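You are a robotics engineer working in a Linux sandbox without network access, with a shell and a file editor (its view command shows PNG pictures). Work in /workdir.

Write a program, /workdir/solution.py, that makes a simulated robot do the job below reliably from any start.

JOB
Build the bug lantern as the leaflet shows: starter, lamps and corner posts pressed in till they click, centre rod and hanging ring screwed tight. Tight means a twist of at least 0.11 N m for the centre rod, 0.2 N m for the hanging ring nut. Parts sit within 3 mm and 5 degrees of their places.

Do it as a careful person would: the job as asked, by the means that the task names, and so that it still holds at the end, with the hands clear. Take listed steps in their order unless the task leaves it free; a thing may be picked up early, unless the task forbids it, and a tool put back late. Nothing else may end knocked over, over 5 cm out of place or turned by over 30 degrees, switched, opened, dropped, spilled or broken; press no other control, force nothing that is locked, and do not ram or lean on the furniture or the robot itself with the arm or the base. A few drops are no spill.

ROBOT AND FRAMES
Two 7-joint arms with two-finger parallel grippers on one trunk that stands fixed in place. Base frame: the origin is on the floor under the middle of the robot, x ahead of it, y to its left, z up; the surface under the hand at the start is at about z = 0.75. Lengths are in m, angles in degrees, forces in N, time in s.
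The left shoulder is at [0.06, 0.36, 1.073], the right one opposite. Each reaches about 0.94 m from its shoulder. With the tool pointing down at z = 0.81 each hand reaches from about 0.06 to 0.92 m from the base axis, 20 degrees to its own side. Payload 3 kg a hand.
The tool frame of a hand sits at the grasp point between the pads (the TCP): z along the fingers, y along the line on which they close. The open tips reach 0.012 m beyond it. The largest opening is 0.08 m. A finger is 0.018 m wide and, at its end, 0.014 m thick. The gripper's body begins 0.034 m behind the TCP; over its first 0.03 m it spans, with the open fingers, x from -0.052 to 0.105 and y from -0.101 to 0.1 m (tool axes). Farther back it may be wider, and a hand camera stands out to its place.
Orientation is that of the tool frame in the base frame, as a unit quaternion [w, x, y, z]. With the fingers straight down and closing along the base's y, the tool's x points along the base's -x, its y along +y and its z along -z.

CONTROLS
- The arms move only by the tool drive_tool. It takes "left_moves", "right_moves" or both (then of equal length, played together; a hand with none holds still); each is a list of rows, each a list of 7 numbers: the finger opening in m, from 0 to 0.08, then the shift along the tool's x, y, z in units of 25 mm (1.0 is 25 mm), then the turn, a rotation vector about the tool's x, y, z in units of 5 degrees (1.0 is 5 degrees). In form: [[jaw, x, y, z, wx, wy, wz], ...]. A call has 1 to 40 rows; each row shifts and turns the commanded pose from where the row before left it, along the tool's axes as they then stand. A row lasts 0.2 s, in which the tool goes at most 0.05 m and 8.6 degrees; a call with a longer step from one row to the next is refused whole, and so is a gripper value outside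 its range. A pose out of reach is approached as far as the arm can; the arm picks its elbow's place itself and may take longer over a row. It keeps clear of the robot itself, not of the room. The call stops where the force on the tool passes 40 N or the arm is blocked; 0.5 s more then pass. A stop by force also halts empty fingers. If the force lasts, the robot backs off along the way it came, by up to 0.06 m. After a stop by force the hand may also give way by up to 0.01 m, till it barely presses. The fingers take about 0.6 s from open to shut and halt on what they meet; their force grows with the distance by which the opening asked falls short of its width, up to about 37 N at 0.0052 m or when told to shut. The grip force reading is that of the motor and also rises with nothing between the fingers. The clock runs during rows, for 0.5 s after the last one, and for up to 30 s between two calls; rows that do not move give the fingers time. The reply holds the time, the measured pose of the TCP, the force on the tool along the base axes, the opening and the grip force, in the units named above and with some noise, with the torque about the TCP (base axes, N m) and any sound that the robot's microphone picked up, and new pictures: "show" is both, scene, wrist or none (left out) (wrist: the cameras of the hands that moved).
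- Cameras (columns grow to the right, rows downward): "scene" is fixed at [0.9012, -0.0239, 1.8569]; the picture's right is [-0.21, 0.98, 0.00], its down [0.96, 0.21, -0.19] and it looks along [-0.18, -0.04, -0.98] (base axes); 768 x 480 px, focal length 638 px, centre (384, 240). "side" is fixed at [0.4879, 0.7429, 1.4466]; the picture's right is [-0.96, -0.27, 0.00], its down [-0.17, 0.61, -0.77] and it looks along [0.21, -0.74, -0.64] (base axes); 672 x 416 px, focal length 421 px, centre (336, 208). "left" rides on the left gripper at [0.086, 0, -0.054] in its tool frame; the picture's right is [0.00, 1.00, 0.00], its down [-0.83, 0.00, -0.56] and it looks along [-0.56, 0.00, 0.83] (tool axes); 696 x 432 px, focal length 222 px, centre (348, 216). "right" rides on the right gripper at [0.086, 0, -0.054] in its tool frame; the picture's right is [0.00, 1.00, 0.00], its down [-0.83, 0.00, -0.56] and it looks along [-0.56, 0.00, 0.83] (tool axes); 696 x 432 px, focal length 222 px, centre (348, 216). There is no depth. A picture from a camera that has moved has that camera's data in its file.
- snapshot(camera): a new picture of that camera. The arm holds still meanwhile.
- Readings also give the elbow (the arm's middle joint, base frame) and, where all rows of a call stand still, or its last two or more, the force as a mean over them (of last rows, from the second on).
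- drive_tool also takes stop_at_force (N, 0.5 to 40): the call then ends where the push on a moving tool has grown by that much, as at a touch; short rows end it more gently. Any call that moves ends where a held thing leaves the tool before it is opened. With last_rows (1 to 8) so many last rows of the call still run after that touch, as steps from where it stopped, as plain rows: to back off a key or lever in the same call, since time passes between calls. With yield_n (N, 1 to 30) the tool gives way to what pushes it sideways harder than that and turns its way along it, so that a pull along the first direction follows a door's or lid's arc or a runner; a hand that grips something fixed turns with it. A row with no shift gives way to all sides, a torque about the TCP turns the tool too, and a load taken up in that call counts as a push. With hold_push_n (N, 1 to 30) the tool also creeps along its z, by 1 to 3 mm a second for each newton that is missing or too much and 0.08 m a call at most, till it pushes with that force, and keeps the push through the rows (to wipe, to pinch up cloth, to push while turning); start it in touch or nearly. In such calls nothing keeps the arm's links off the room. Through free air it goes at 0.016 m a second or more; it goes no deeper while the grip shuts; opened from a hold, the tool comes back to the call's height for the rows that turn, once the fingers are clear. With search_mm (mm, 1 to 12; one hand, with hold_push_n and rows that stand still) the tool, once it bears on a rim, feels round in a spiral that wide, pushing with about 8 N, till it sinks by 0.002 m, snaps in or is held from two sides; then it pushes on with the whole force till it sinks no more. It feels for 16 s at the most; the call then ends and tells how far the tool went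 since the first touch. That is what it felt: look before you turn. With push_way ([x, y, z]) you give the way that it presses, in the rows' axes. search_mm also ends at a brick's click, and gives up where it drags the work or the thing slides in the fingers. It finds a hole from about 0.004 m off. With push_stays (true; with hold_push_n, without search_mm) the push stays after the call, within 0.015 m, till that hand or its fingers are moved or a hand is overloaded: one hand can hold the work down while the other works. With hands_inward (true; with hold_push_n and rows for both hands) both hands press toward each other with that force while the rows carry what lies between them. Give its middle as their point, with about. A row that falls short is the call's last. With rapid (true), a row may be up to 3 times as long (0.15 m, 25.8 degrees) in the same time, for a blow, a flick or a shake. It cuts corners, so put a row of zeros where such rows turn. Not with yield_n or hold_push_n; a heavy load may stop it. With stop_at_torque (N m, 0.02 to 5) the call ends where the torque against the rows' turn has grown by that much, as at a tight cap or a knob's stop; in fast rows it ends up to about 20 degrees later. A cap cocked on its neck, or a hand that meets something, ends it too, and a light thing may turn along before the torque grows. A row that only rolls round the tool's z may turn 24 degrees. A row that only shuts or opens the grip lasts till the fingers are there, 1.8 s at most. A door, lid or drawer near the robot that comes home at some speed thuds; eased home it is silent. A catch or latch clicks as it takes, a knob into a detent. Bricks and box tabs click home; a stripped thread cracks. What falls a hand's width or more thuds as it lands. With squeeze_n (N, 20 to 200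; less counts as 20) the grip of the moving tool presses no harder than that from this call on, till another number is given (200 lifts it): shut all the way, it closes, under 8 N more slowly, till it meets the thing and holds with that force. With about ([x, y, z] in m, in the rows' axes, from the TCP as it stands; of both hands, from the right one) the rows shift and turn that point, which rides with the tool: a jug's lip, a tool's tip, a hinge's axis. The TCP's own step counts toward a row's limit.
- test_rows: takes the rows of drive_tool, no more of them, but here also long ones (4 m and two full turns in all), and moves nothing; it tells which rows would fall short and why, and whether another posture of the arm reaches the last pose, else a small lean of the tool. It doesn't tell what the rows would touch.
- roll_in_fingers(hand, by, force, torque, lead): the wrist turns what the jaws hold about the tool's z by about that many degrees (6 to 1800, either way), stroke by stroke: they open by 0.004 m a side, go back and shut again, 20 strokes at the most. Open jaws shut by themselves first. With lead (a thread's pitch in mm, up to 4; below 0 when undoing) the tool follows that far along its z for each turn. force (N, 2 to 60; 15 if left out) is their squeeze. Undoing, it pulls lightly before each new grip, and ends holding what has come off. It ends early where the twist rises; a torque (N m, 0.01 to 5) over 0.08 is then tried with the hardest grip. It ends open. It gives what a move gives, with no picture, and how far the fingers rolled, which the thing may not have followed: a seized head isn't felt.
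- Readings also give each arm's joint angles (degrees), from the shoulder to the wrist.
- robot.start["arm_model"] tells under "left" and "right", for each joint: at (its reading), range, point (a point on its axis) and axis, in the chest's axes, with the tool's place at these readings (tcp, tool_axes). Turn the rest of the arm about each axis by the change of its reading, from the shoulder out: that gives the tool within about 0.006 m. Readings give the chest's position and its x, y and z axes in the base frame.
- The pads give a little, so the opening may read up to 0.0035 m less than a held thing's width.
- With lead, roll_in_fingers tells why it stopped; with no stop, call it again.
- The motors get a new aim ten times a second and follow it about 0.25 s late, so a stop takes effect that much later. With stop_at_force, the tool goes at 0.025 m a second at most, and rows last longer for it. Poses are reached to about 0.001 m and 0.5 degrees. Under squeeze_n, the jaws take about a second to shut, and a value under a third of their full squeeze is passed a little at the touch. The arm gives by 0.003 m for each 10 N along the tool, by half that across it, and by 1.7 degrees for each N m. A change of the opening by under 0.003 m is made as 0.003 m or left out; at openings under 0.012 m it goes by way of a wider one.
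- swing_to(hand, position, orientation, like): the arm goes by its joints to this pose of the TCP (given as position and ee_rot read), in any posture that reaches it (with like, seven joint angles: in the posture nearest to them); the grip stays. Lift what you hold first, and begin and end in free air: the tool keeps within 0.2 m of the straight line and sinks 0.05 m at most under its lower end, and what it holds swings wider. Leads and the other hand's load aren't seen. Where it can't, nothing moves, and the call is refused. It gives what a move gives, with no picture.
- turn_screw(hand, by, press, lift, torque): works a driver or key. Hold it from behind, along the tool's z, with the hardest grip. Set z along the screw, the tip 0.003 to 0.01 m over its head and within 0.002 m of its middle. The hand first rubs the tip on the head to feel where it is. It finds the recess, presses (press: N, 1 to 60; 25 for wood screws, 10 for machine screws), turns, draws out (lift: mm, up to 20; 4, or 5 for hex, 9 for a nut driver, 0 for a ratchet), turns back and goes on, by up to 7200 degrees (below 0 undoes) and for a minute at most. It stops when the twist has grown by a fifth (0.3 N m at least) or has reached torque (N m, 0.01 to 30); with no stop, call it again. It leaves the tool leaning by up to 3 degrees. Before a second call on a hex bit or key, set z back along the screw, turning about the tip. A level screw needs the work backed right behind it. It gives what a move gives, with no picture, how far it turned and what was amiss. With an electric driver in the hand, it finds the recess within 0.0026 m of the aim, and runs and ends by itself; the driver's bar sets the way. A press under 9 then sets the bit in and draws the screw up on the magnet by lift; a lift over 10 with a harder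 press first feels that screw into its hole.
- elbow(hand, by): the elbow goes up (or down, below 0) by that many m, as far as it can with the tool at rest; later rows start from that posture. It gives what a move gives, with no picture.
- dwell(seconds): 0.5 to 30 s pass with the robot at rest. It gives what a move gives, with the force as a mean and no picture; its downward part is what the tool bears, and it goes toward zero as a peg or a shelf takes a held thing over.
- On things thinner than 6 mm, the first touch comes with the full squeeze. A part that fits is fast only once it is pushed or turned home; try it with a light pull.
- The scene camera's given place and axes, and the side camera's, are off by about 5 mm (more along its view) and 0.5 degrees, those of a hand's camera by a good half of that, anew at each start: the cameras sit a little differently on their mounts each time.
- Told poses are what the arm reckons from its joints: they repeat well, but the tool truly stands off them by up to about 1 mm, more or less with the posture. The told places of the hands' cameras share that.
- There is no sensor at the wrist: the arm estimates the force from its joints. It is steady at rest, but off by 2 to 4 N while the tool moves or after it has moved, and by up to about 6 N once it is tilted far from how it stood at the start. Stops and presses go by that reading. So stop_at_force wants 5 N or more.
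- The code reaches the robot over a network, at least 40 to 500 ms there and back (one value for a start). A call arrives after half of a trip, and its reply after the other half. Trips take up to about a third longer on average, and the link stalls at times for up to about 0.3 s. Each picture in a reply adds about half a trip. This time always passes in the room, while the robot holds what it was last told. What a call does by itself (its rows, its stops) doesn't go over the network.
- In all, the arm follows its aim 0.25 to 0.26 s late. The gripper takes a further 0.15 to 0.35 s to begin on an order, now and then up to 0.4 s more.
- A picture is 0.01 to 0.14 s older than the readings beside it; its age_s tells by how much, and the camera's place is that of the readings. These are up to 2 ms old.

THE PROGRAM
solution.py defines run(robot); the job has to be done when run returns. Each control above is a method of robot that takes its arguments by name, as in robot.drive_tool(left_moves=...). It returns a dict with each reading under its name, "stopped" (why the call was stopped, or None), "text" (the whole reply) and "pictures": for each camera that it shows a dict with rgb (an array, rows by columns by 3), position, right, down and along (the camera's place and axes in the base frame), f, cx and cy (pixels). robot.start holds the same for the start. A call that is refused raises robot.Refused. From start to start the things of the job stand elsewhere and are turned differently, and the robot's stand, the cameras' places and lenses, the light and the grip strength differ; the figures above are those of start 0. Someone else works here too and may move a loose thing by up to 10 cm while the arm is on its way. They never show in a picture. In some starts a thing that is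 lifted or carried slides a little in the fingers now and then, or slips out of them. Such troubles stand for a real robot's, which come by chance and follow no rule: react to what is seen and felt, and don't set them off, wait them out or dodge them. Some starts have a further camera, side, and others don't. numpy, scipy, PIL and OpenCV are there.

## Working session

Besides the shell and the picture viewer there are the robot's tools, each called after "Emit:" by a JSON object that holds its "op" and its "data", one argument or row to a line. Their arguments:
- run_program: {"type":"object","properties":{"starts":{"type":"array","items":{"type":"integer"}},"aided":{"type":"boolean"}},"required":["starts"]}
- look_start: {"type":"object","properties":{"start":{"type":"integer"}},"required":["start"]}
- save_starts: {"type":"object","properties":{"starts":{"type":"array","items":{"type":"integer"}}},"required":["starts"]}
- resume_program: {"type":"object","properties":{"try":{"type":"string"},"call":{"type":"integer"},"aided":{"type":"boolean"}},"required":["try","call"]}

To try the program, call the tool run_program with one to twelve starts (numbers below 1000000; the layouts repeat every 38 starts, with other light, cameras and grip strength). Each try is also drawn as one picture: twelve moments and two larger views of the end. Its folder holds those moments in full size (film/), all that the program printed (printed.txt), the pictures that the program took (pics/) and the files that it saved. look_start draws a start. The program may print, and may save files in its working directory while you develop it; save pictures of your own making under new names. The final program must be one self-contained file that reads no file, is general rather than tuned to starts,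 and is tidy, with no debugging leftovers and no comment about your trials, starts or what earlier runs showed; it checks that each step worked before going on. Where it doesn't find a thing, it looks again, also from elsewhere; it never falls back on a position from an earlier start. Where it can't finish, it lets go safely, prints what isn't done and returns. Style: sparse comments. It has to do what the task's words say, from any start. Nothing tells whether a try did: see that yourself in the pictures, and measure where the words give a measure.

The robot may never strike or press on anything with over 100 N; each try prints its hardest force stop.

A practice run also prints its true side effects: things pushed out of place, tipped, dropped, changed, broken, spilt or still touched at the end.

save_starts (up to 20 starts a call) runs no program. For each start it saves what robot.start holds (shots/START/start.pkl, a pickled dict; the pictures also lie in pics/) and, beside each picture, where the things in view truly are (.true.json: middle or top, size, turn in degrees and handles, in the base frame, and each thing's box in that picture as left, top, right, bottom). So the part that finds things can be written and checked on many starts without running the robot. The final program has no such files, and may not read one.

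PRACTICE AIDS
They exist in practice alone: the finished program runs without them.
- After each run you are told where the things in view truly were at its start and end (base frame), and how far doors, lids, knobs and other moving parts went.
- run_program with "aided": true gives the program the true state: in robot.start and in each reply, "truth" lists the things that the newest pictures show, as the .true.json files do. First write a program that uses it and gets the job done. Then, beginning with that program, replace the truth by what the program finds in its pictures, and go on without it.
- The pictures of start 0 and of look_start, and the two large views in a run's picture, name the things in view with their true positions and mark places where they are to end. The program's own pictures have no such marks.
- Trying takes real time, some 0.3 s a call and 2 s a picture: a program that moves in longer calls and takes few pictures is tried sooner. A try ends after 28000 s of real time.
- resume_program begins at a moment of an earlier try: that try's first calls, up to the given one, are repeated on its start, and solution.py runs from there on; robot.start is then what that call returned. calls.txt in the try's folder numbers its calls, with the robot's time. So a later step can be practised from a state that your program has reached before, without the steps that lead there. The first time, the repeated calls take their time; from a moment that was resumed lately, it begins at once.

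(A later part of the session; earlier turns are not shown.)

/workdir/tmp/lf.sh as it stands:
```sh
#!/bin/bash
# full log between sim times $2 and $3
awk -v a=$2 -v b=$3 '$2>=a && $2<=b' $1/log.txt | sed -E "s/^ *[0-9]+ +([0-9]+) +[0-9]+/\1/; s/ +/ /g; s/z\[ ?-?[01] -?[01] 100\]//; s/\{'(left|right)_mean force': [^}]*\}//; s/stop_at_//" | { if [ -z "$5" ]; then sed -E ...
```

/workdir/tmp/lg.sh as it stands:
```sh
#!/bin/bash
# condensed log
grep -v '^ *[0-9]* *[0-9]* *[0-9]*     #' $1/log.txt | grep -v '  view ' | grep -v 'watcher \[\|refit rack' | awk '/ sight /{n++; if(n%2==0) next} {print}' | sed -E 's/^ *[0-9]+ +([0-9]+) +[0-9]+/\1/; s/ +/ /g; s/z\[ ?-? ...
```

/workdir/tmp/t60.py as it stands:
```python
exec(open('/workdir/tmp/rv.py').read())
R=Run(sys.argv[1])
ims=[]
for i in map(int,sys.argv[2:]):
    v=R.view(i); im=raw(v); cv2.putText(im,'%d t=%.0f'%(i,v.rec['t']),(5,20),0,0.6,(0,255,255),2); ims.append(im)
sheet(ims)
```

Emit:
{"op": "run_program", "data": {
  "starts": [0,1,2,3,4,5,6,8,9,10,11,12],
  "aided": true
}}

```text
start 0: the program ran to its end; ended at 247 s after 87 calls; force stops 0; side effects: none; picture: runs/013_start0/film.png
truly, at the start (base frame, m): bug lantern base middle [0.753, -0.001, 0.773], turned -80.0 degrees; guard panel middle [0.668, 0.408, 0.806], turned 0.0 degrees; guard panel middle [0.668, 0.358, 0.806], turned 0.0 degrees; guard panel middle [0.668, 0.308, 0.806], turned 0.0 degrees; guard panel middle [0.668, 0.258, 0.806], turned 0.0 degrees; wire grid middle [0.668, 0.204, 0.804], turned 0.0 degrees; wire grid middle [0.668, 0.154, 0.804], turned 0.0 degrees; lantern roof middle [0.685, -0.212, 0.772], turned 0.0 degrees; corner post middle [0.795, 0.16, 0.814], turned 0.0 degrees; corner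 post middle [0.795, 0.24, 0.814], turned 0.0 degrees; corner post middle [0.795, 0.32, 0.814], turned 0.0 degrees; corner post middle [0.795, 0.4, 0.814], turned 0.0 degrees; violet lamp middle [0.909, -0.415, 0.758], turned 38.0 degrees; violet lamp middle [0.807, -0.427, 0.806], turned -85.0 degrees; lamp starter middle [0.62, -0.405, 0.771], turned 0.0 degrees; centre rod middle [0.805, -0.325, 0.834], turned 0.0 degrees
truly, at the end (base frame, m): bug lantern base middle [0.657, 0.002, 0.773], turned -87.0 degrees; guard panel middle [0.668, 0.408, 0.806], turned 0.0 degrees; guard panel middle [0.668, 0.358, 0.806], turned 0.0 degrees; guard panel middle [0.668, 0.308, 0.806], turned 0.0 degrees; guard panel middle [0.668, 0.258, 0.806], turned 0.0 degrees; wire grid middle [0.668, 0.201, 0.804], turned 0.0 degrees; wire grid middle [0.668, 0.154, 0.804], turned 0.0 degrees; lantern roof middle [0.685, -0.212, 0.772], turned 0.0 degrees; corner post middle [0.795, 0.16, 0.814], turned 0.0 degrees; corner post middle [0.795, 0.24, 0.814], turned 0.0 degrees; corner post middle [0.795, 0.32, 0.814], turned 0.0 degrees; corner post middle [0.795, 0.4, 0.814], turned 0.0 degrees; violet lamp middle [0.909, -0.415, 0.758], turned 38.0 degrees; violet lamp middle [0.807, -0.427, 0.806], turned -85.0 degrees; lamp starter middle [0.62, -0.405, 0.771], turned 0.0 degrees; centre rod middle [0.805, -0.325, 0.834], turned 17.0 degrees

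start 1: the program ran to its end; ended at 249 s after 87 calls; force stops 0; side effects: none; picture: runs/013_start1/film.png
truly, at the start (base frame, m): bug lantern base middle [0.716, 0.095, 0.773], turned -92.0 degrees; guard panel middle [0.668, 0.508, 0.806], turned 0.0 degrees; guard panel middle [0.668, 0.458, 0.806], turned 0.0 degrees; guard panel middle [0.668, 0.408, 0.806], turned 0.0 degrees; guard panel middle [0.668, 0.358, 0.806], turned 0.0 degrees; wire grid middle [0.668, 0.304, 0.804], turned 0.0 degrees; wire grid middle [0.668, 0.254, 0.804], turned 0.0 degrees; lantern roof middle [0.657, -0.124, 0.772], turned 90.0 degrees; corner post middle [0.795, 0.26, 0.814], turned 0.0 degrees; corner post middle [0.795, 0.34, 0.814], turned 0.0 degrees; corner post middle [0.795, 0.42, 0.814], turned 0.0 degrees; corner post middle [0.795, 0.5, 0.814], turned 0.0 degrees; violet lamp middle [0.89, -0.207, 0.758], turned 97.0 degrees; violet lamp middle [0.756, -0.387, 0.758], turned -175.0 degrees; lamp starter middle [0.61, -0.302, 0.771], turned 0.0 degrees; centre rod middle [0.795, -0.223, 0.834], turned 0.0 degrees
truly, at the end (base frame, m): bug lantern base middle [0.65, 0.102, 0.773], turned -90.0 degrees; guard panel middle [0.668, 0.508, 0.806], turned 0.0 degrees; guard panel middle [0.668, 0.458, 0.806], turned 0.0 degrees; guard panel middle [0.668, 0.408, 0.806], turned 0.0 degrees; guard panel middle [0.668, 0.358, 0.806], turned 0.0 degrees; wire grid middle [0.668, 0.304, 0.804], turned 0.0 degrees; wire grid middle [0.668, 0.254, 0.804], turned 0.0 degrees; lantern roof middle [0.657, -0.124, 0.772], turned 90.0 degrees; corner post middle [0.795, 0.26, 0.814], turned 0.0 degrees; corner post middle [0.795, 0.34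, 0.814], turned 0.0 degrees; corner post middle [0.795, 0.42, 0.814], turned 0.0 degrees; corner post middle [0.795, 0.5, 0.814], turned 0.0 degrees; violet lamp middle [0.89, -0.207, 0.758], turned 97.0 degrees; violet lamp middle [0.756, -0.387, 0.758], turned -175.0 degrees; lamp starter middle [0.61, -0.302, 0.771], turned 0.0 degrees; centre rod middle [0.795, -0.223, 0.834], turned -7.0 degrees

start 2: the program ran to its end; ended at 283 s after 104 calls; force stops 0; side effects: none; picture: runs/013_start2/film.png
truly, at the start (base frame, m): bug lantern base middle [0.732, 0.065, 0.773], turned -91.0 degrees; guard panel middle [0.668, 0.458, 0.806], turned 0.0 degrees; guard panel middle [0.668, 0.408, 0.806], turned 0.0 degrees; guard panel middle [0.668, 0.358, 0.806], turned 0.0 degrees; guard panel middle [0.668, 0.308, 0.806], turned 0.0 degrees; wire grid middle [0.668, 0.254, 0.804], turned 0.0 degrees; wire grid middle [0.668, 0.204, 0.804], turned 0.0 degrees; lantern roof middle [0.678, -0.172, 0.772], turned 0.0 degrees; corner post middle [0.795, 0.21, 0.814], turned 0.0 degrees; corner post middle [0.795, 0.29, 0.814], turned 0.0 degrees; corner post middle [0.795, 0.37, 0.814], turned 0.0 degrees; corner post middle [0.795, 0.45, 0.814], turned 0.0 degrees; violet lamp middle [0.902, -0.394, 0.758], turned 48.0 degrees; violet lamp middle [0.916, -0.192, 0.758], turned 70.0 degrees; lamp starter middle [0.612, -0.365, 0.771], turned 0.0 degrees; centre rod middle [0.797, -0.286, 0.834], turned 0.0 degrees
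truly, at the end (base frame, m): bug lantern base middle [0.653, 0.045, 0.773], turned -92.0 degrees; guard panel middle [0.668, 0.458, 0.806], turned 0.0 degrees; guard panel middle [0.668, 0.408, 0.806], turned 0.0 degrees; guard panel middle [0.668, 0.358, 0.806], turned 0.0 degrees; guard panel middle [0.668, 0.308, 0.806], turned 0.0 degrees; wire grid middle [0.682, 0.044, 0.83], turned -92.0 degrees; wire grid middle [0.668, 0.203, 0.804], turned 0.0 degrees; lantern roof middle [0.678, -0.173, 0.772], turned -1.0 degrees; corner post middle [0.795, 0.21, 0.814], turned 0.0 degrees; corner post middle [0.795, 0.29, 0.814], turned 0.0 degrees; corner post middle [0.795, 0.37, 0.814], turned 0.0 degrees; corner post middle [0.795, 0.45, 0.814], turned 0.0 degrees; violet lamp middle [0.902, -0.394, 0.758], turned 48.0 degrees; violet lamp middle [0.916, -0.192, 0.758], turned 70.0 degrees; lamp starter middle [0.612, -0.365, 0.771], turned -1.0 degrees; centre rod middle [0.798, -0.287, 0.834], turned -1.0 degrees

start 3: the program ran to its end; ended at 301 s after 105 calls; force stops 0; side effects: none; picture: runs/013_start3/film.png
truly, at the start (base frame, m): bug lantern base middle [0.693, 0.056, 0.773], turned -91.0 degrees; guard panel middle [0.668, 0.458, 0.806], turned 0.0 degrees; guard panel middle [0.668, 0.408, 0.806], turned 0.0 degrees; guard panel middle [0.668, 0.358, 0.806], turned 0.0 degrees; guard panel middle [0.668, 0.308, 0.806], turned 0.0 degrees; wire grid middle [0.668, 0.254, 0.804], turned 0.0 degrees; wire grid middle [0.668, 0.204, 0.804], turned 0.0 degrees; lantern roof middle [0.685, -0.162, 0.772], turned 0.0 degrees; corner post middle [0.795, 0.21, 0.814], turned 0.0 degrees; corner post middle [0.795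, 0.29, 0.814], turned 0.0 degrees; corner post middle [0.795, 0.37, 0.814], turned 0.0 degrees; corner post middle [0.795, 0.45, 0.814], turned 0.0 degrees; violet lamp middle [0.874, -0.203, 0.758], turned -99.0 degrees; violet lamp middle [0.879, -0.329, 0.758], turned -112.0 degrees; lamp starter middle [0.62, -0.355, 0.771], turned 0.0 degrees; centre rod middle [0.805, -0.275, 0.834], turned 0.0 degrees
truly, at the end (base frame, m): bug lantern base middle [0.656, 0.051, 0.773], turned -90.0 degrees; guard panel middle [0.668, 0.458, 0.806], turned 0.0 degrees; guard panel middle [0.668, 0.408, 0.806], turned 0.0 degrees; guard panel middle [0.668, 0.358, 0.806], turned 0.0 degrees; guard panel middle [0.668, 0.308, 0.806], turned 0.0 degrees; wire grid middle [0.685, 0.052, 0.83], turned -90.0 degrees; wire grid middle [0.668, 0.204, 0.804], turned 0.0 degrees; lantern roof middle [0.685, -0.162, 0.772], turned 0.0 degrees; corner post middle [0.795, 0.21, 0.814], turned 0.0 degrees; corner post middle [0.795, 0.29, 0.814], turned 0.0 degrees; corner post middle [0.795, 0.37, 0.814], turned 0.0 degrees; corner post middle [0.795, 0.45, 0.814], turned 0.0 degrees; violet lamp middle [0.874, -0.203, 0.758], turned -99.0 degrees; violet lamp middle [0.879, -0.329, 0.758], turned -112.0 degrees; lamp starter middle [0.62, -0.355, 0.771], turned 0.0 degrees; centre rod middle [0.805, -0.275, 0.834], turned -2.0 degrees

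start 4: the program ran to its end; ended at 304 s after 121 calls; force stops 0; side effects: none; picture: runs/013_start4/film.png
truly, at the start (base frame, m): bug lantern base middle [0.756, -0.008, 0.773], turned -92.0 degrees; guard panel middle [0.718, 0.408, 0.806], turned 0.0 degrees; guard panel middle [0.718, 0.358, 0.806], turned 0.0 degrees; guard panel middle [0.718, 0.308, 0.806], turned 0.0 degrees; guard panel middle [0.718, 0.258, 0.806], turned 0.0 degrees; wire grid middle [0.718, 0.204, 0.804], turned 0.0 degrees; wire grid middle [0.718, 0.154, 0.804], turned 0.0 degrees; lantern roof middle [0.735, -0.212, 0.772], turned 0.0 degrees; corner post middle [0.845, 0.16, 0.814], turned 0.0 degrees; corner post middle [0.845, 0.24, 0.814], turned 0.0 degrees; corner post middle [0.845, 0.32, 0.814], turned 0.0 degrees; corner post middle [0.845, 0.4, 0.814], turned 0.0 degrees; violet lamp middle [0.796, -0.487, 0.758], turned 175.0 degrees; violet lamp middle [0.952, -0.419, 0.758], turned -78.0 degrees; lamp starter middle [0.67, -0.405, 0.771], turned 0.0 degrees; centre rod middle [0.855, -0.325, 0.834], turned 0.0 degrees
truly, at the end (base frame, m): bug lantern base middle [0.706, -0.003, 0.773], turned -90.0 degrees; guard panel middle [0.718, 0.408, 0.806], turned 0.0 degrees; guard panel middle [0.718, 0.358, 0.806], turned 0.0 degrees; guard panel middle [0.718, 0.308, 0.806], turned 0.0 degrees; guard panel middle [0.718, 0.258, 0.806], turned 0.0 degrees; wire grid middle [0.735, -0.003, 0.83], turned -91.0 degrees; wire grid middle [0.677, -0.003, 0.83], turned -91.0 degrees; lantern roof middle [0.735, -0.212, 0.772], turned 0.0 degrees; corner post middle [0.844, 0.16, 0.814], turned 0.0 degrees; corner post middle [0.845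, 0.24, 0.814], turned 0.0 degrees; corner post middle [0.797, 0.347, 0.764], turned -140.0 degrees; corner post middle [0.845, 0.4, 0.814], turned 0.0 degrees; violet lamp middle [0.796, -0.487, 0.758], turned 175.0 degrees; violet lamp middle [0.952, -0.419, 0.758], turned -78.0 degrees; lamp starter middle [0.67, -0.405, 0.771], turned 0.0 degrees; centre rod middle [0.855, -0.325, 0.834], turned -11.0 degrees

start 5: the program ran to its end; ended at 372 s after 163 calls; force stops 0; side effects: none; picture: runs/013_start5/film.png
truly, at the start (base frame, m): bug lantern base middle [0.736, 0.157, 0.773], turned -83.0 degrees; guard panel middle [0.668, 0.558, 0.806], turned 0.0 degrees; guard panel middle [0.668, 0.508, 0.806], turned 0.0 degrees; guard panel middle [0.668, 0.458, 0.806], turned 0.0 degrees; guard panel middle [0.668, 0.408, 0.806], turned 0.0 degrees; wire grid middle [0.668, 0.354, 0.804], turned 0.0 degrees; wire grid middle [0.668, 0.304, 0.804], turned 0.0 degrees; lantern roof middle [0.685, -0.062, 0.772], turned 0.0 degrees; corner post middle [0.795, 0.31, 0.814], turned 0.0 degrees; corner post middle [0.795, 0.39, 0.814], turned 0.0 degrees; corner post middle [0.795, 0.47, 0.814], turned 0.0 degrees; corner post middle [0.795, 0.55, 0.814], turned 0.0 degrees; violet lamp middle [0.895, -0.124, 0.758], turned -97.0 degrees; violet lamp middle [0.878, -0.185, 0.802], turned -117.0 degrees; lamp starter middle [0.62, -0.255, 0.771], turned 0.0 degrees; centre rod middle [0.805, -0.175, 0.834], turned 0.0 degrees
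truly, at the end (base frame, m): bug lantern base middle [0.656, 0.15, 0.773], turned -91.0 degrees; guard panel middle [0.668, 0.558, 0.806], turned 0.0 degrees; guard panel middle [0.667, 0.508, 0.806], turned 0.0 degrees; guard panel middle [0.667, 0.458, 0.806], turned 0.0 degrees; guard panel middle [0.667, 0.408, 0.806], turned 0.0 degrees; wire grid middle [0.685, 0.15, 0.83], turned -91.0 degrees; wire grid middle [0.626, 0.151, 0.83], turned -91.0 degrees; lantern roof middle [0.685, -0.062, 0.772], turned 0.0 degrees; corner post middle [0.723, 0.215, 0.84], turned -2.0 degrees; corner post middle [0.72, 0.083, 0.84], turned -1.0 degrees; corner post middle [0.755, 0.482, 0.764], turned -80.0 degrees; corner post middle [0.795, 0.55, 0.814], turned 0.0 degrees; violet lamp middle [0.895, -0.124, 0.758], turned -97.0 degrees; violet lamp middle [0.878, -0.185, 0.802], turned -117.0 degrees; lamp starter middle [0.62, -0.255, 0.771], turned 0.0 degrees; centre rod middle [0.749, -0.178, 0.826], turned 6.0 degrees

start 6: the program ran to its end; ended at 448 s after 212 calls; force stops 0; side effects: none; picture: runs/013_start6/film.png
truly, at the start (base frame, m): bug lantern base middle [0.688, 0.095, 0.773], turned -96.0 degrees; guard panel middle [0.668, 0.508, 0.806], turned 0.0 degrees; guard panel middle [0.668, 0.458, 0.806], turned 0.0 degrees; guard panel middle [0.668, 0.408, 0.806], turned 0.0 degrees; guard panel middle [0.668, 0.358, 0.806], turned 0.0 degrees; wire grid middle [0.668, 0.304, 0.804], turned 0.0 degrees; wire grid middle [0.668, 0.254, 0.804], turned 0.0 degrees; lantern roof middle [0.685, -0.112, 0.772], turned 0.0 degrees; corner post middle [0.795, 0.26, 0.814], turned 0.0 degrees; corner post middle [0.795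, 0.34, 0.814], turned 0.0 degrees; corner post middle [0.795, 0.42, 0.814], turned 0.0 degrees; corner post middle [0.795, 0.5, 0.814], turned 0.0 degrees; violet lamp middle [0.878, -0.263, 0.802], turned -175.0 degrees; violet lamp middle [0.911, -0.175, 0.758], turned 80.0 degrees; lamp starter middle [0.62, -0.305, 0.771], turned 0.0 degrees; centre rod middle [0.805, -0.225, 0.834], turned 0.0 degrees
truly, at the end (base frame, m): bug lantern base middle [0.654, 0.097, 0.773], turned -90.0 degrees; guard panel middle [0.666, 0.508, 0.806], turned 0.0 degrees; guard panel middle [0.666, 0.458, 0.806], turned 0.0 degrees; guard panel middle [0.666, 0.408, 0.806], turned 0.0 degrees; guard panel middle [0.666, 0.358, 0.806], turned 0.0 degrees; wire grid middle [0.683, 0.097, 0.83], turned -90.0 degrees; wire grid middle [0.623, 0.098, 0.83], turned -90.0 degrees; lantern roof middle [0.685, -0.113, 0.772], turned 0.0 degrees; corner post middle [0.72, 0.163, 0.84], turned 0.0 degrees; corner post middle [0.72, 0.031, 0.84], turned 0.0 degrees; corner post middle [0.588, 0.164, 0.84], turned -1.0 degrees; corner post middle [0.588, 0.032, 0.84], turned -91.0 degrees; violet lamp middle [0.878, -0.263, 0.802], turned -175.0 degrees; violet lamp middle [0.911, -0.175, 0.758], turned 80.0 degrees; lamp starter middle [0.62, -0.306, 0.771], turned 0.0 degrees; centre rod middle [0.714, -0.217, 0.763], turned -47.0 degrees

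start 8: the program ran to its end; ended at 414 s after 209 calls; force stops 0; side effects: none; picture: runs/013_start8/film.png
truly, at the start (base frame, m): bug lantern base middle [0.767, 0.042, 0.773], turned -86.0 degrees; guard panel middle [0.668, 0.458, 0.806], turned 0.0 degrees; guard panel middle [0.668, 0.408, 0.806], turned 0.0 degrees; guard panel middle [0.668, 0.358, 0.806], turned 0.0 degrees; guard panel middle [0.668, 0.308, 0.806], turned 0.0 degrees; wire grid middle [0.668, 0.254, 0.804], turned 0.0 degrees; wire grid middle [0.668, 0.204, 0.804], turned 0.0 degrees; lantern roof middle [0.713, -0.167, 0.772], turned -8.0 degrees; corner post middle [0.795, 0.21, 0.814], turned 0.0 degrees; corner post middle [0.795, 0.29, 0.814], turned 0.0 degrees; corner post middle [0.795, 0.37, 0.814], turned 0.0 degrees; corner post middle [0.795, 0.45, 0.814], turned 0.0 degrees; violet lamp middle [0.733, -0.348, 0.806], turned -1.0 degrees; violet lamp middle [0.899, -0.25, 0.758], turned -121.0 degrees; lamp starter middle [0.613, -0.36, 0.771], turned -1.0 degrees; centre rod middle [0.8, -0.284, 0.834], turned -1.0 degrees
truly, at the end (base frame, m): bug lantern base middle [0.654, 0.047, 0.773], turned -87.0 degrees; guard panel middle [0.667, 0.458, 0.806], turned 0.0 degrees; guard panel middle [0.667, 0.408, 0.806], turned 0.0 degrees; guard panel middle [0.667, 0.358, 0.806], turned 0.0 degrees; guard panel middle [0.666, 0.308, 0.806], turned 0.0 degrees; wire grid middle [0.686, 0.049, 0.83], turned -87.0 degrees; wire grid middle [0.626, 0.046, 0.83], turned -87.0 degrees; lantern roof middle [0.713, -0.167, 0.772], turned -8.0 degrees; corner post middle [0.723, -0.016, 0.84], turned 2.0 degrees; corner post middle [0.717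, 0.116, 0.84], turned 3.0 degrees; corner post middle [0.592, -0.022, 0.84], turned 3.0 degrees; corner post middle [0.585, 0.11, 0.84], turned 3.0 degrees; violet lamp middle [0.733, -0.348, 0.806], turned -1.0 degrees; violet lamp middle [0.899, -0.25, 0.758], turned -121.0 degrees; lamp starter middle [0.613, -0.36, 0.771], turned -1.0 degrees; centre rod middle [0.799, -0.283, 0.834], turned -3.0 degrees

start 9: the program ran to its end; ended at 487 s after 233 calls; force stops 0; side effects: none; picture: runs/013_start9/film.png
truly, at the start (base frame, m): bug lantern base middle [0.716, 0.057, 0.773], turned -93.0 degrees; guard panel middle [0.668, 0.458, 0.806], turned 0.0 degrees; guard panel middle [0.668, 0.408, 0.806], turned 0.0 degrees; guard panel middle [0.668, 0.358, 0.806], turned 0.0 degrees; guard panel middle [0.668, 0.308, 0.806], turned 0.0 degrees; wire grid middle [0.668, 0.254, 0.804], turned 0.0 degrees; wire grid middle [0.668, 0.204, 0.804], turned 0.0 degrees; lantern roof middle [0.674, -0.169, 0.772], turned 175.0 degrees; corner post middle [0.795, 0.21, 0.814], turned 0.0 degrees; corner post middle [0.795, 0.29, 0.814], turned 0.0 degrees; corner post middle [0.795, 0.37, 0.814], turned 0.0 degrees; corner post middle [0.795, 0.45, 0.814], turned 0.0 degrees; violet lamp middle [0.893, -0.302, 0.758], turned 65.0 degrees; violet lamp middle [0.864, -0.191, 0.758], turned -80.0 degrees; lamp starter middle [0.62, -0.355, 0.771], turned 0.0 degrees; centre rod middle [0.805, -0.275, 0.834], turned 0.0 degrees
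truly, at the end (base frame, m): bug lantern base middle [0.655, 0.05, 0.773], turned -91.0 degrees; guard panel middle [0.721, 0.05, 0.846], turned -91.0 degrees; guard panel middle [0.666, 0.405, 0.806], turned 0.0 degrees; guard panel middle [0.667, 0.358, 0.806], turned 0.0 degrees; guard panel middle [0.667, 0.308, 0.806], turned 0.0 degrees; wire grid middle [0.685, 0.05, 0.83], turned -91.0 degrees; wire grid middle [0.627, 0.051, 0.83], turned -91.0 degrees; lantern roof middle [0.674, -0.167, 0.772], turned 176.0 degrees; corner post middle [0.722, 0.115, 0.84], turned -1.0 degrees; corner post middle [0.72, -0.017, 0.84], turned -1.0 degrees; corner post middle [0.59, 0.117, 0.84], turned -1.0 degrees; corner post middle [0.588, -0.015, 0.84], turned -1.0 degrees; violet lamp middle [0.893, -0.302, 0.758], turned 65.0 degrees; violet lamp middle [0.864, -0.191, 0.758], turned -80.0 degrees; lamp starter middle [0.62, -0.355, 0.771], turned 0.0 degrees; centre rod middle [0.723, -0.272, 0.763], turned -102.0 degrees

start 10: the program ran to its end; ended at 567 s after 281 calls; force stops 0; side effects: none; picture: runs/013_start10/film.png
truly, at the start (base frame, m): bug lantern base middle [0.706, 0.001, 0.773], turned -85.0 degrees; guard panel middle [0.668, 0.408, 0.806], turned 0.0 degrees; guard panel middle [0.668, 0.358, 0.806], turned 0.0 degrees; guard panel middle [0.668, 0.308, 0.806], turned 0.0 degrees; guard panel middle [0.668, 0.258, 0.806], turned 0.0 degrees; wire grid middle [0.668, 0.204, 0.804], turned 0.0 degrees; wire grid middle [0.668, 0.154, 0.804], turned 0.0 degrees; lantern roof middle [0.681, -0.21, 0.772], turned -2.0 degrees; corner post middle [0.795, 0.16, 0.814], turned 0.0 degrees; corner post middle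 [0.795, 0.24, 0.814], turned 0.0 degrees; corner post middle [0.795, 0.32, 0.814], turned 0.0 degrees; corner post middle [0.795, 0.4, 0.814], turned 0.0 degrees; violet lamp middle [0.861, -0.261, 0.758], turned 105.0 degrees; violet lamp middle [0.9, -0.383, 0.758], turned 122.0 degrees; lamp starter middle [0.609, -0.401, 0.771], turned -2.0 degrees; centre rod middle [0.797, -0.327, 0.834], turned -2.0 degrees
truly, at the end (base frame, m): bug lantern base middle [0.653, 0.001, 0.773], turned -91.0 degrees; guard panel middle [0.654, 0.067, 0.846], turned 179.0 degrees; guard panel middle [0.665, 0.358, 0.806], turned 0.0 degrees; guard panel middle [0.665, 0.311, 0.806], turned 0.0 degrees; guard panel middle [0.677, 0.294, 0.804], turned 0.0 degrees; wire grid middle [0.682, 0.001, 0.83], turned -91.0 degrees; wire grid middle [0.624, 0.002, 0.83], turned -91.0 degrees; lantern roof middle [0.681, -0.21, 0.772], turned -2.0 degrees; corner post middle [0.721, 0.065, 0.84], turned -1.0 degrees; corner post middle [0.718, -0.066, 0.84], turned -1.0 degrees; corner post middle [0.589, 0.068, 0.84], turned -1.0 degrees; corner post middle [0.586, -0.064, 0.84], turned -2.0 degrees; violet lamp middle [0.861, -0.261, 0.758], turned 105.0 degrees; violet lamp middle [0.9, -0.383, 0.758], turned 122.0 degrees; lamp starter middle [0.61, -0.401, 0.771], turned -2.0 degrees; centre rod middle [0.797, -0.327, 0.834], turned -3.0 degrees

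start 11: the program ran to its end; ended at 536 s after 271 calls; force stops 0; side effects: bl post1 is still touched; picture: runs/013_start11/film.png
truly, at the start (base frame, m): bug lantern base middle [0.717, 0.051, 0.773], turned -92.0 degrees; guard panel middle [0.668, 0.458, 0.806], turned 0.0 degrees; guard panel middle [0.668, 0.408, 0.806], turned 0.0 degrees; guard panel middle [0.668, 0.358, 0.806], turned 0.0 degrees; guard panel middle [0.668, 0.308, 0.806], turned 0.0 degrees; wire grid middle [0.668, 0.254, 0.804], turned 0.0 degrees; wire grid middle [0.668, 0.204, 0.804], turned 0.0 degrees; lantern roof middle [0.685, -0.162, 0.772], turned 0.0 degrees; corner post middle [0.795, 0.21, 0.814], turned 0.0 degrees; corner post middle [0.795, 0.29, 0.814], turned 0.0 degrees; corner post middle [0.795, 0.37, 0.814], turned 0.0 degrees; corner post middle [0.795, 0.45, 0.814], turned 0.0 degrees; violet lamp middle [0.74, -0.34, 0.806], turned 0.0 degrees; violet lamp middle [0.901, -0.213, 0.758], turned 71.0 degrees; lamp starter middle [0.62, -0.355, 0.771], turned 0.0 degrees; centre rod middle [0.805, -0.275, 0.834], turned 0.0 degrees
truly, at the end (base frame, m): bug lantern base middle [0.655, 0.048, 0.773], turned -92.0 degrees; guard panel middle [0.668, 0.458, 0.806], turned 0.0 degrees; guard panel middle [0.668, 0.408, 0.806], turned 0.0 degrees; guard panel middle [0.667, 0.358, 0.806], turned 0.0 degrees; guard panel middle [0.667, 0.308, 0.806], turned 0.0 degrees; wire grid middle [0.681, 0.047, 0.83], turned -92.0 degrees; wire grid middle [0.626, 0.05, 0.83], turned -93.0 degrees; lantern roof middle [0.685, -0.162, 0.772], turned 0.0 degrees; corner post middle [0.723, 0.111, 0.84], turned -3.0 degrees; corner post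 middle [0.883, 0.346, 1.096], turned 83.0 degrees; corner post middle [0.718, -0.021, 0.84], turned -2.0 degrees; corner post middle [0.592, 0.117, 0.84], turned -3.0 degrees; violet lamp middle [0.74, -0.34, 0.806], turned 0.0 degrees; violet lamp middle [0.901, -0.213, 0.758], turned 71.0 degrees; lamp starter middle [0.62, -0.355, 0.771], turned 0.0 degrees; centre rod middle [0.805, -0.275, 0.834], turned 0.0 degrees

start 12: the program ran to its end; ended at 559 s after 260 calls; force stops 0; side effects: none; picture: runs/013_start12/film.png
truly, at the start (base frame, m): bug lantern base middle [0.721, 0.101, 0.773], turned -91.0 degrees; guard panel middle [0.668, 0.508, 0.806], turned 0.0 degrees; guard panel middle [0.668, 0.458, 0.806], turned 0.0 degrees; guard panel middle [0.668, 0.408, 0.806], turned 0.0 degrees; guard panel middle [0.668, 0.358, 0.806], turned 0.0 degrees; wire grid middle [0.668, 0.304, 0.804], turned 0.0 degrees; wire grid middle [0.668, 0.254, 0.804], turned 0.0 degrees; lantern roof middle [0.685, -0.112, 0.772], turned 0.0 degrees; corner post middle [0.795, 0.26, 0.814], turned 0.0 degrees; corner post middle [0.795, 0.34, 0.814], turned 0.0 degrees; corner post middle [0.795, 0.42, 0.814], turned 0.0 degrees; corner post middle [0.795, 0.5, 0.814], turned 0.0 degrees; violet lamp middle [0.9, -0.156, 0.758], turned 156.0 degrees; violet lamp middle [0.886, -0.295, 0.758], turned -111.0 degrees; lamp starter middle [0.62, -0.305, 0.771], turned 0.0 degrees; centre rod middle [0.805, -0.225, 0.834], turned 0.0 degrees
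truly, at the end (base frame, m): bug lantern base middle [0.657, 0.1, 0.773], turned -90.0 degrees; guard panel middle [0.723, 0.1, 0.846], turned -90.0 degrees; guard panel middle [0.657, 0.166, 0.846], turned 0.0 degrees; guard panel middle [0.667, 0.408, 0.806], turned 0.0 degrees; guard panel middle [0.656, 0.034, 0.846], turned 0.0 degrees; wire grid middle [0.686, 0.101, 0.83], turned -90.0 degrees; wire grid middle [0.627, 0.1, 0.83], turned -90.0 degrees; lantern roof middle [0.685, -0.112, 0.772], turned 0.0 degrees; corner post middle [0.723, 0.166, 0.84], turned -1.0 degrees; corner post middle [0.722, 0.034, 0.84], turned -1.0 degrees; corner post middle [0.591, 0.167, 0.84], turned 0.0 degrees; corner post middle [0.59, 0.035, 0.84], turned -1.0 degrees; violet lamp middle [0.9, -0.156, 0.758], turned 156.0 degrees; violet lamp middle [0.886, -0.295, 0.758], turned -111.0 degrees; lamp starter middle [0.62, -0.305, 0.771], turned 0.0 degrees; centre rod middle [0.805, -0.225, 0.834], turned -1.0 degrees
```

```bash
cd /workdir; for s in 0 1 2 3 4 5 6 8 9 10 11 12; do echo "== $s $(grep -h 'SETBACK\|CRASH\|Error\|GAVE' runs/013_start$s/log.txt | sed -E 's/^ *[0-9]+ +([0-9]+) +[0-9]+/\1/; s/ +/ /g' | cut -c1-90 | tr '\n' '|')"; done; tmp/lg.sh runs/013_start11 130 | tail -32
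```

```text
== 0 
== 1 
== 2 
== 3 
== 4 
== 5 
== 6 
== 8 
== 9 
== 10 472 SETBACK: the guard panel does not go in|
== 11 311 SETBACK: the left hand stopped in row 4 (left hand): the held thing left the tool; the|408 SETBACK: the corner post lies otherwise than it seemed to|429 SETBACK: the corner post lies otherwise than it seemed to|469 SETBACK: the jaws missed the corner post|488 SETBACK: there is no place to lay the corner post|492 SETBACK: there is no place to lay the corner post|497 SETBACK: there is no place to lay the corner post|502 SETBACK: there is no place to lay the corner post|507 SETBACK: there is no place to lay the corner post|512 SETBACK: there is no place to lay the corner post|516 SETBACK: there is no place to lay the corner post|521 SETBACK: there is no place to lay the corner post|526 SETBACK: there is no place to lay the corner post|531 SETBACK: there is no place to lay the corner post|536 SETBACK: there is no place to lay the corner post|536 CRASH Traceback (most recent call last):|
== 12 
526 sight0 0.34 [ 1.8 -0.1 0.1 0.2 -0.3 -0.2] ERR [ 1.6 -0.1 -6.7] tilt 89.6/96 yaw -48.7/83.0
526 sight1 0.37 [ 2.5 0. -3.7 -0.2 2.8 -0. ] ERR [-0.2 0.3 -3.2] tilt 92.8/96 yaw 173.0/83.0
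526 sight2 0.37 [-2.2 -0.6 0.6 -0.5 0.7 -0.6] ERR [ 5.5 -1. -6.2] tilt 90.7/96 yaw 161.7/83.0
526 SETBACK: there is no place to lay the corner post
531 sight0 0.37 [ 1.4 0.1 0.5 -0.2 -0.5 0.1] ERR [ 2.3 0. -7. ] tilt 89.4/96 yaw 6.7/83.0
531 sight1 0.36 [ 1.5 0.1 0.4 -0.3 -0.5 0.1] ERR [ 2.1 -0. -7. ] tilt 89.5/96 yaw 11.3/83.0
531 sight2 0.30 [ 1.8 0.2 8.2 5.7 6.2 -1.5] ERR [ 3.4 -0.5 -14.6] tilt 96.2/96 yaw -142.8/83.0
531 SETBACK: there is no place to lay the corner post
536 sight0 0.40 [ 1.3 -0.2 0.6 0. -0.6 -0.2] ERR [ 1.8 0.3 -6.3] tilt 89.4/96 yaw -25.8/83.0
536 sight1 0.39 [-0.2 -0.1 -5.1 0.1 4.9 -0.2] ERR [ 1.3 0.5 -0.5] tilt 94.9/96 yaw 176.7/83.0
536 sight2 0.37 [-0.3 -0.2 -5. 0.1 4.9 -0.1] ERR [ 1.5 0.4 -0.5] tilt 94.9/96 yaw 176.6/83.0
536 SETBACK: there is no place to lay the corner post
536 CRASH Traceback (most recent call last):
 File "solution.py", line 2033, in run
 job.persist(lambda: job.advance(name), lambda: sum(p.done for p in job.all(name)) > k)
 ~~~~~~~~~~~^^^^^^^^^^^^^^^^^^^^^^^^^^^^^^^^^^^^^^^^^^^^^^^^^^^^^^^^^^^^^^^^^^^^^^^^^^^
 File "solution.py", line 1807, in persist
 step()
 ~~~~^^
 File "solution.py", line 2033, in <lambda>
 job.persist(lambda: job.advance(name), lambda: sum(p.done for p in job.all(name)) > k)
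 ~~~~~~~~~~~^^^^^^
 File "solution.py", line 1781, in advance
 return self.put_away(hand, [self.base, self.rack])
 ~~~~~~~~~~~~~^^^^^^^^^^^^^^^^^^^^^^^^^^^^^^
 File "solution.py", line 1774, in put_away
 self.lay_down(hand)
 ~~~~~~~~~~~~~^^^^^^
 File "solution.py", line 1605, in lay_down
 raise Setback(f'there is no place to lay the {part.kind.name}')
<run_path>.Setback: there is no place to lay the corner post
```

```bash
cd /workdir; tmp/lg.sh runs/013_start11 150 | awk '$1>=305 && $1<=490' | grep -v 'sight\|showing'; tmp/lf.sh runs/013_start10 425 475 150 | grep 'PLACE\|lowered\|felt\|line up\|sight1\|PICK' | head -24; cd tmp; a=$(grep ' view ' ../runs/013_start11/log.txt | awk '$2>=312 && $2<=490{print $5}'); echo $a; set -- $a;  OMP_NUM_THREADS=1 python3 t60.py 013_start11 $1 $2 ${@: -2:2}
```

```text
310 PLACE corner post left [66. 66. 30.] early 0 cost 3.0 lean 0 room 11.3 [ 30. 51. 0. 69. 0. 60. -63.]
311 JUMP corner post [886. 349. 767.] 95.0 95 nearest before [795. 370. 814.]
311 SETBACK: the left hand stopped in row 4 (left hand): the held thing left the tool; the commanded pose is now the measured one
322 seek corner post 0.78 [944.7 359. 761.1] z[-99 -14 0] yaw -58.7 ERR [ 0.3 -0.6 -5. ] tilt 90.1/96 yaw -58.7/97.0
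322 seek corner post 0.79 [829.8 341.7 760.5] z[99 15 -2] yaw 173.3 ERR [ 4.1 -0.4 -6.4] tilt 90.9/96 yaw 173.3/97.0
322 seek corner post 0.83 [942.5 358.8 763.1] z[-99 -14 2] yaw -145.8 ERR [-1.9 -0.4 -1.7] tilt 88.9/96 yaw -145.8/97.0
322 refit corner post 0.83 [944.9 359.1 760.1] z[-99 -15 0] yaw 16.3 ERR [ 0.5 -0.7 -5.9] tilt 90.0/96 yaw 16.3/97.0
330 PICK corner post left spot(0,104,w20) at [ 0. -0. 104.] along [ 0. 0. -100.] x [-100. 0. 0.] skew 0 drag None cost 3.9 lean 0 [-1. 48. -0. 79. -0.
340 PLACE corner post left [66. 66. 30.] early 0 cost 3.0 lean 0 room 12.0 [30. 51. 0. 68. 0. 60. 27.]
348 refit base 0.89 [655.2 48.4 750. ]  yaw -92.4 ERR [ 0.2 0.4 -1. ] tilt 0.1/0 yaw -92.4/-92.0
348 line up [ 0.2 0.2 -36. ] 0.8
353 lowered 0.6
358 pressed 1
361 DONE corner post
361 PICK corner post left spot(0,104,w20) at [ 0. 0. 104.] along [ 0. 0. -100.] x [-100. 0. 0.] skew 0 drag None cost 5.2 lean 0 [-7. 49. 0. 77. 0. 55
374 PLACE corner post left [-66. -66. 30.] early 0 cost 4.2 lean 0 room 12.0 [ 25. 21. 0. 120. 0. 39. 22.]
381 refit base 0.92 [655.2 48.5 750.1]  yaw -92.6 ERR [ 0.1 0.5 -0.9] tilt 0.1/0 yaw -92.6/-92.0
381 line up [ -2.2 0.9 -34. ] 1.3
386 lowered 0.7
389 pressed 1
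392 DONE corner post
392 PICK corner post left spot(0,60,w20) at [-9.1 -0. 60. ] along [ 97. -0. -26.] x [26. -0. 97.] skew 0 drag None cost 57.9 lean 15 [ 2. 71. -1. 54. 
408 refit corner post 0.58 [945.8 359. 760.2] z[-99 -16 0] yaw -10.4 ERR [ 1.5 -1.5 -5.8] tilt 90.0/96 yaw -10.4/97.0
408 seek corner post 0.65 [827.9 340.6 763.3] z[99 15 -3] yaw -137.9 ERR [ 2.2 -1.4 -4.6] tilt 91.8/96 yaw -137.9/97.0
408 refit corner post 0.59 [828.1 338.2 759.8] z[98 17 0] yaw 73.4 ERR [ 2.2 -2.4 -6.2] tilt 90.0/96 yaw 73.4/97.0
408 SETBACK: the corner post lies otherwise than it seemed to
416 PICK corner post left spot(0,60,w20) at [-9.2 0. 60. ] along [97. 0. 26.] x [ 26. -0. -97.] skew 0 drag None cost 58.4 lean 15 [ 2. 71. -2. 53. -2
429 refit corner post 0.57 [828.9 340.1 759.7] z[99 16 0] yaw -173.6 ERR [ 3.1 -1.4 -6.4] tilt 90.0/96 yaw -173.6/97.0
429 seek corner post 0.65 [942.7 358.3 761.8] z[-99 -14 3] yaw -164.3 ERR [-1.7 -0.9 -2.2] tilt 88.1/96 yaw -164.3/97.0
429 refit corner post 0.56 [944.9 358.3 760.3] z[-100 -10 0] yaw -11.5 ERR [ 0.2 1.4 -5.8] tilt 90.0/96 yaw -11.5/97.0
429 SETBACK: the corner post lies otherwise than it seemed to
436 PICK corner post left spot(0,60,w20) at [-5.1 0. 60. ] along [ 97. -0. -26.] x [26. 0. 97.] skew 0 drag None cost 57.5 lean 15 [ 1. 71. -1. 54. -1
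448 refit corner post 0.63 [945. 358.3 760.6] z[-99 -12 0] yaw -21.4 ERR [ 0.4 0.3 -5.5] tilt 90.0/96 yaw -21.4/97.0
448 seek corner post 0.72 [943.8 358.1 761.3] z[-99 -12 6] yaw -150.2 ERR [-0.7 -0.4 -1.3] tilt 86.7/96 yaw -150.2/97.0
448 refit corner post 0.61 [945.5 358.5 760.3] z[-99 -12 0] yaw -56.2 ERR [ 1. 0.5 -5.7] tilt 90.0/96 yaw -56.2/97.0
461 bad grip 32.0 32.099999999999994
469 seek corner post 0.98 [827.6 343.5 770.4] z[ 99 12 -10] yaw -164.2 ERR [ 1.9 -0.5 -1.4] tilt 95.6/96 yaw -164.2/97.0
469 refit corner post 0.74 [826.5 344.1 760.2] z[99 12 0] yaw -73.2 ERR [ 1.1 0.1 -5.8] tilt 90.0/96 yaw -73.2/97.0
469 SETBACK: the jaws missed the corner post
474 PICK corner post left spot(0,60,w20) at [-5.2 -0. 60. ] along [97. 0. 26.] x [ 26. -0. -97.] skew -18 drag None cost 60.7 lean 15 [ -1. 72. 2. 53.
479 refit corner post 0.91 [827.1 336.1 760.4] z[98 19 0] yaw -143.1 ERR [ 1. -3.6 -5.7] tilt 90.0/96 yaw -143.1/97.0
488 SETBACK: there is no place to lay the corner post
426 lowered 105.3
445 felt 98.8 [ 3.9 -5.6]
446 sight1 0.65 [ 0.4 0.3 -3.4 0.4 5. 0.4] ERR [ 0.5 -4.9 3. ] tilt 4.7/7 yaw -88.0/-88.0
446 line up [ -3.1 4.3 -114.4] 3.4
448 sight1 0.68 [-0.5 0. 0.3 0.3 8.1 -0.2] ERR [ 0. -3.4 -0.5] tilt 6.6/6 yaw -90.6/-91.0
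448 line up [ 0.6 -1.1 -112.9] 1.8
453 lowered 100.5
471 felt 99.9 [-3.4 5.6]
474 PLACE guard panel left [-66. 0. 44.] early 0 cost 4.0 lean 10 room 12.0 [ 24. 37. 1. 90. 3. 63. -157.]
38 39 40 41 42 43 44 45 46 47 48 49 50 51 52 53 54 55 56 57 58 59 60 61 62 63 64 65
```

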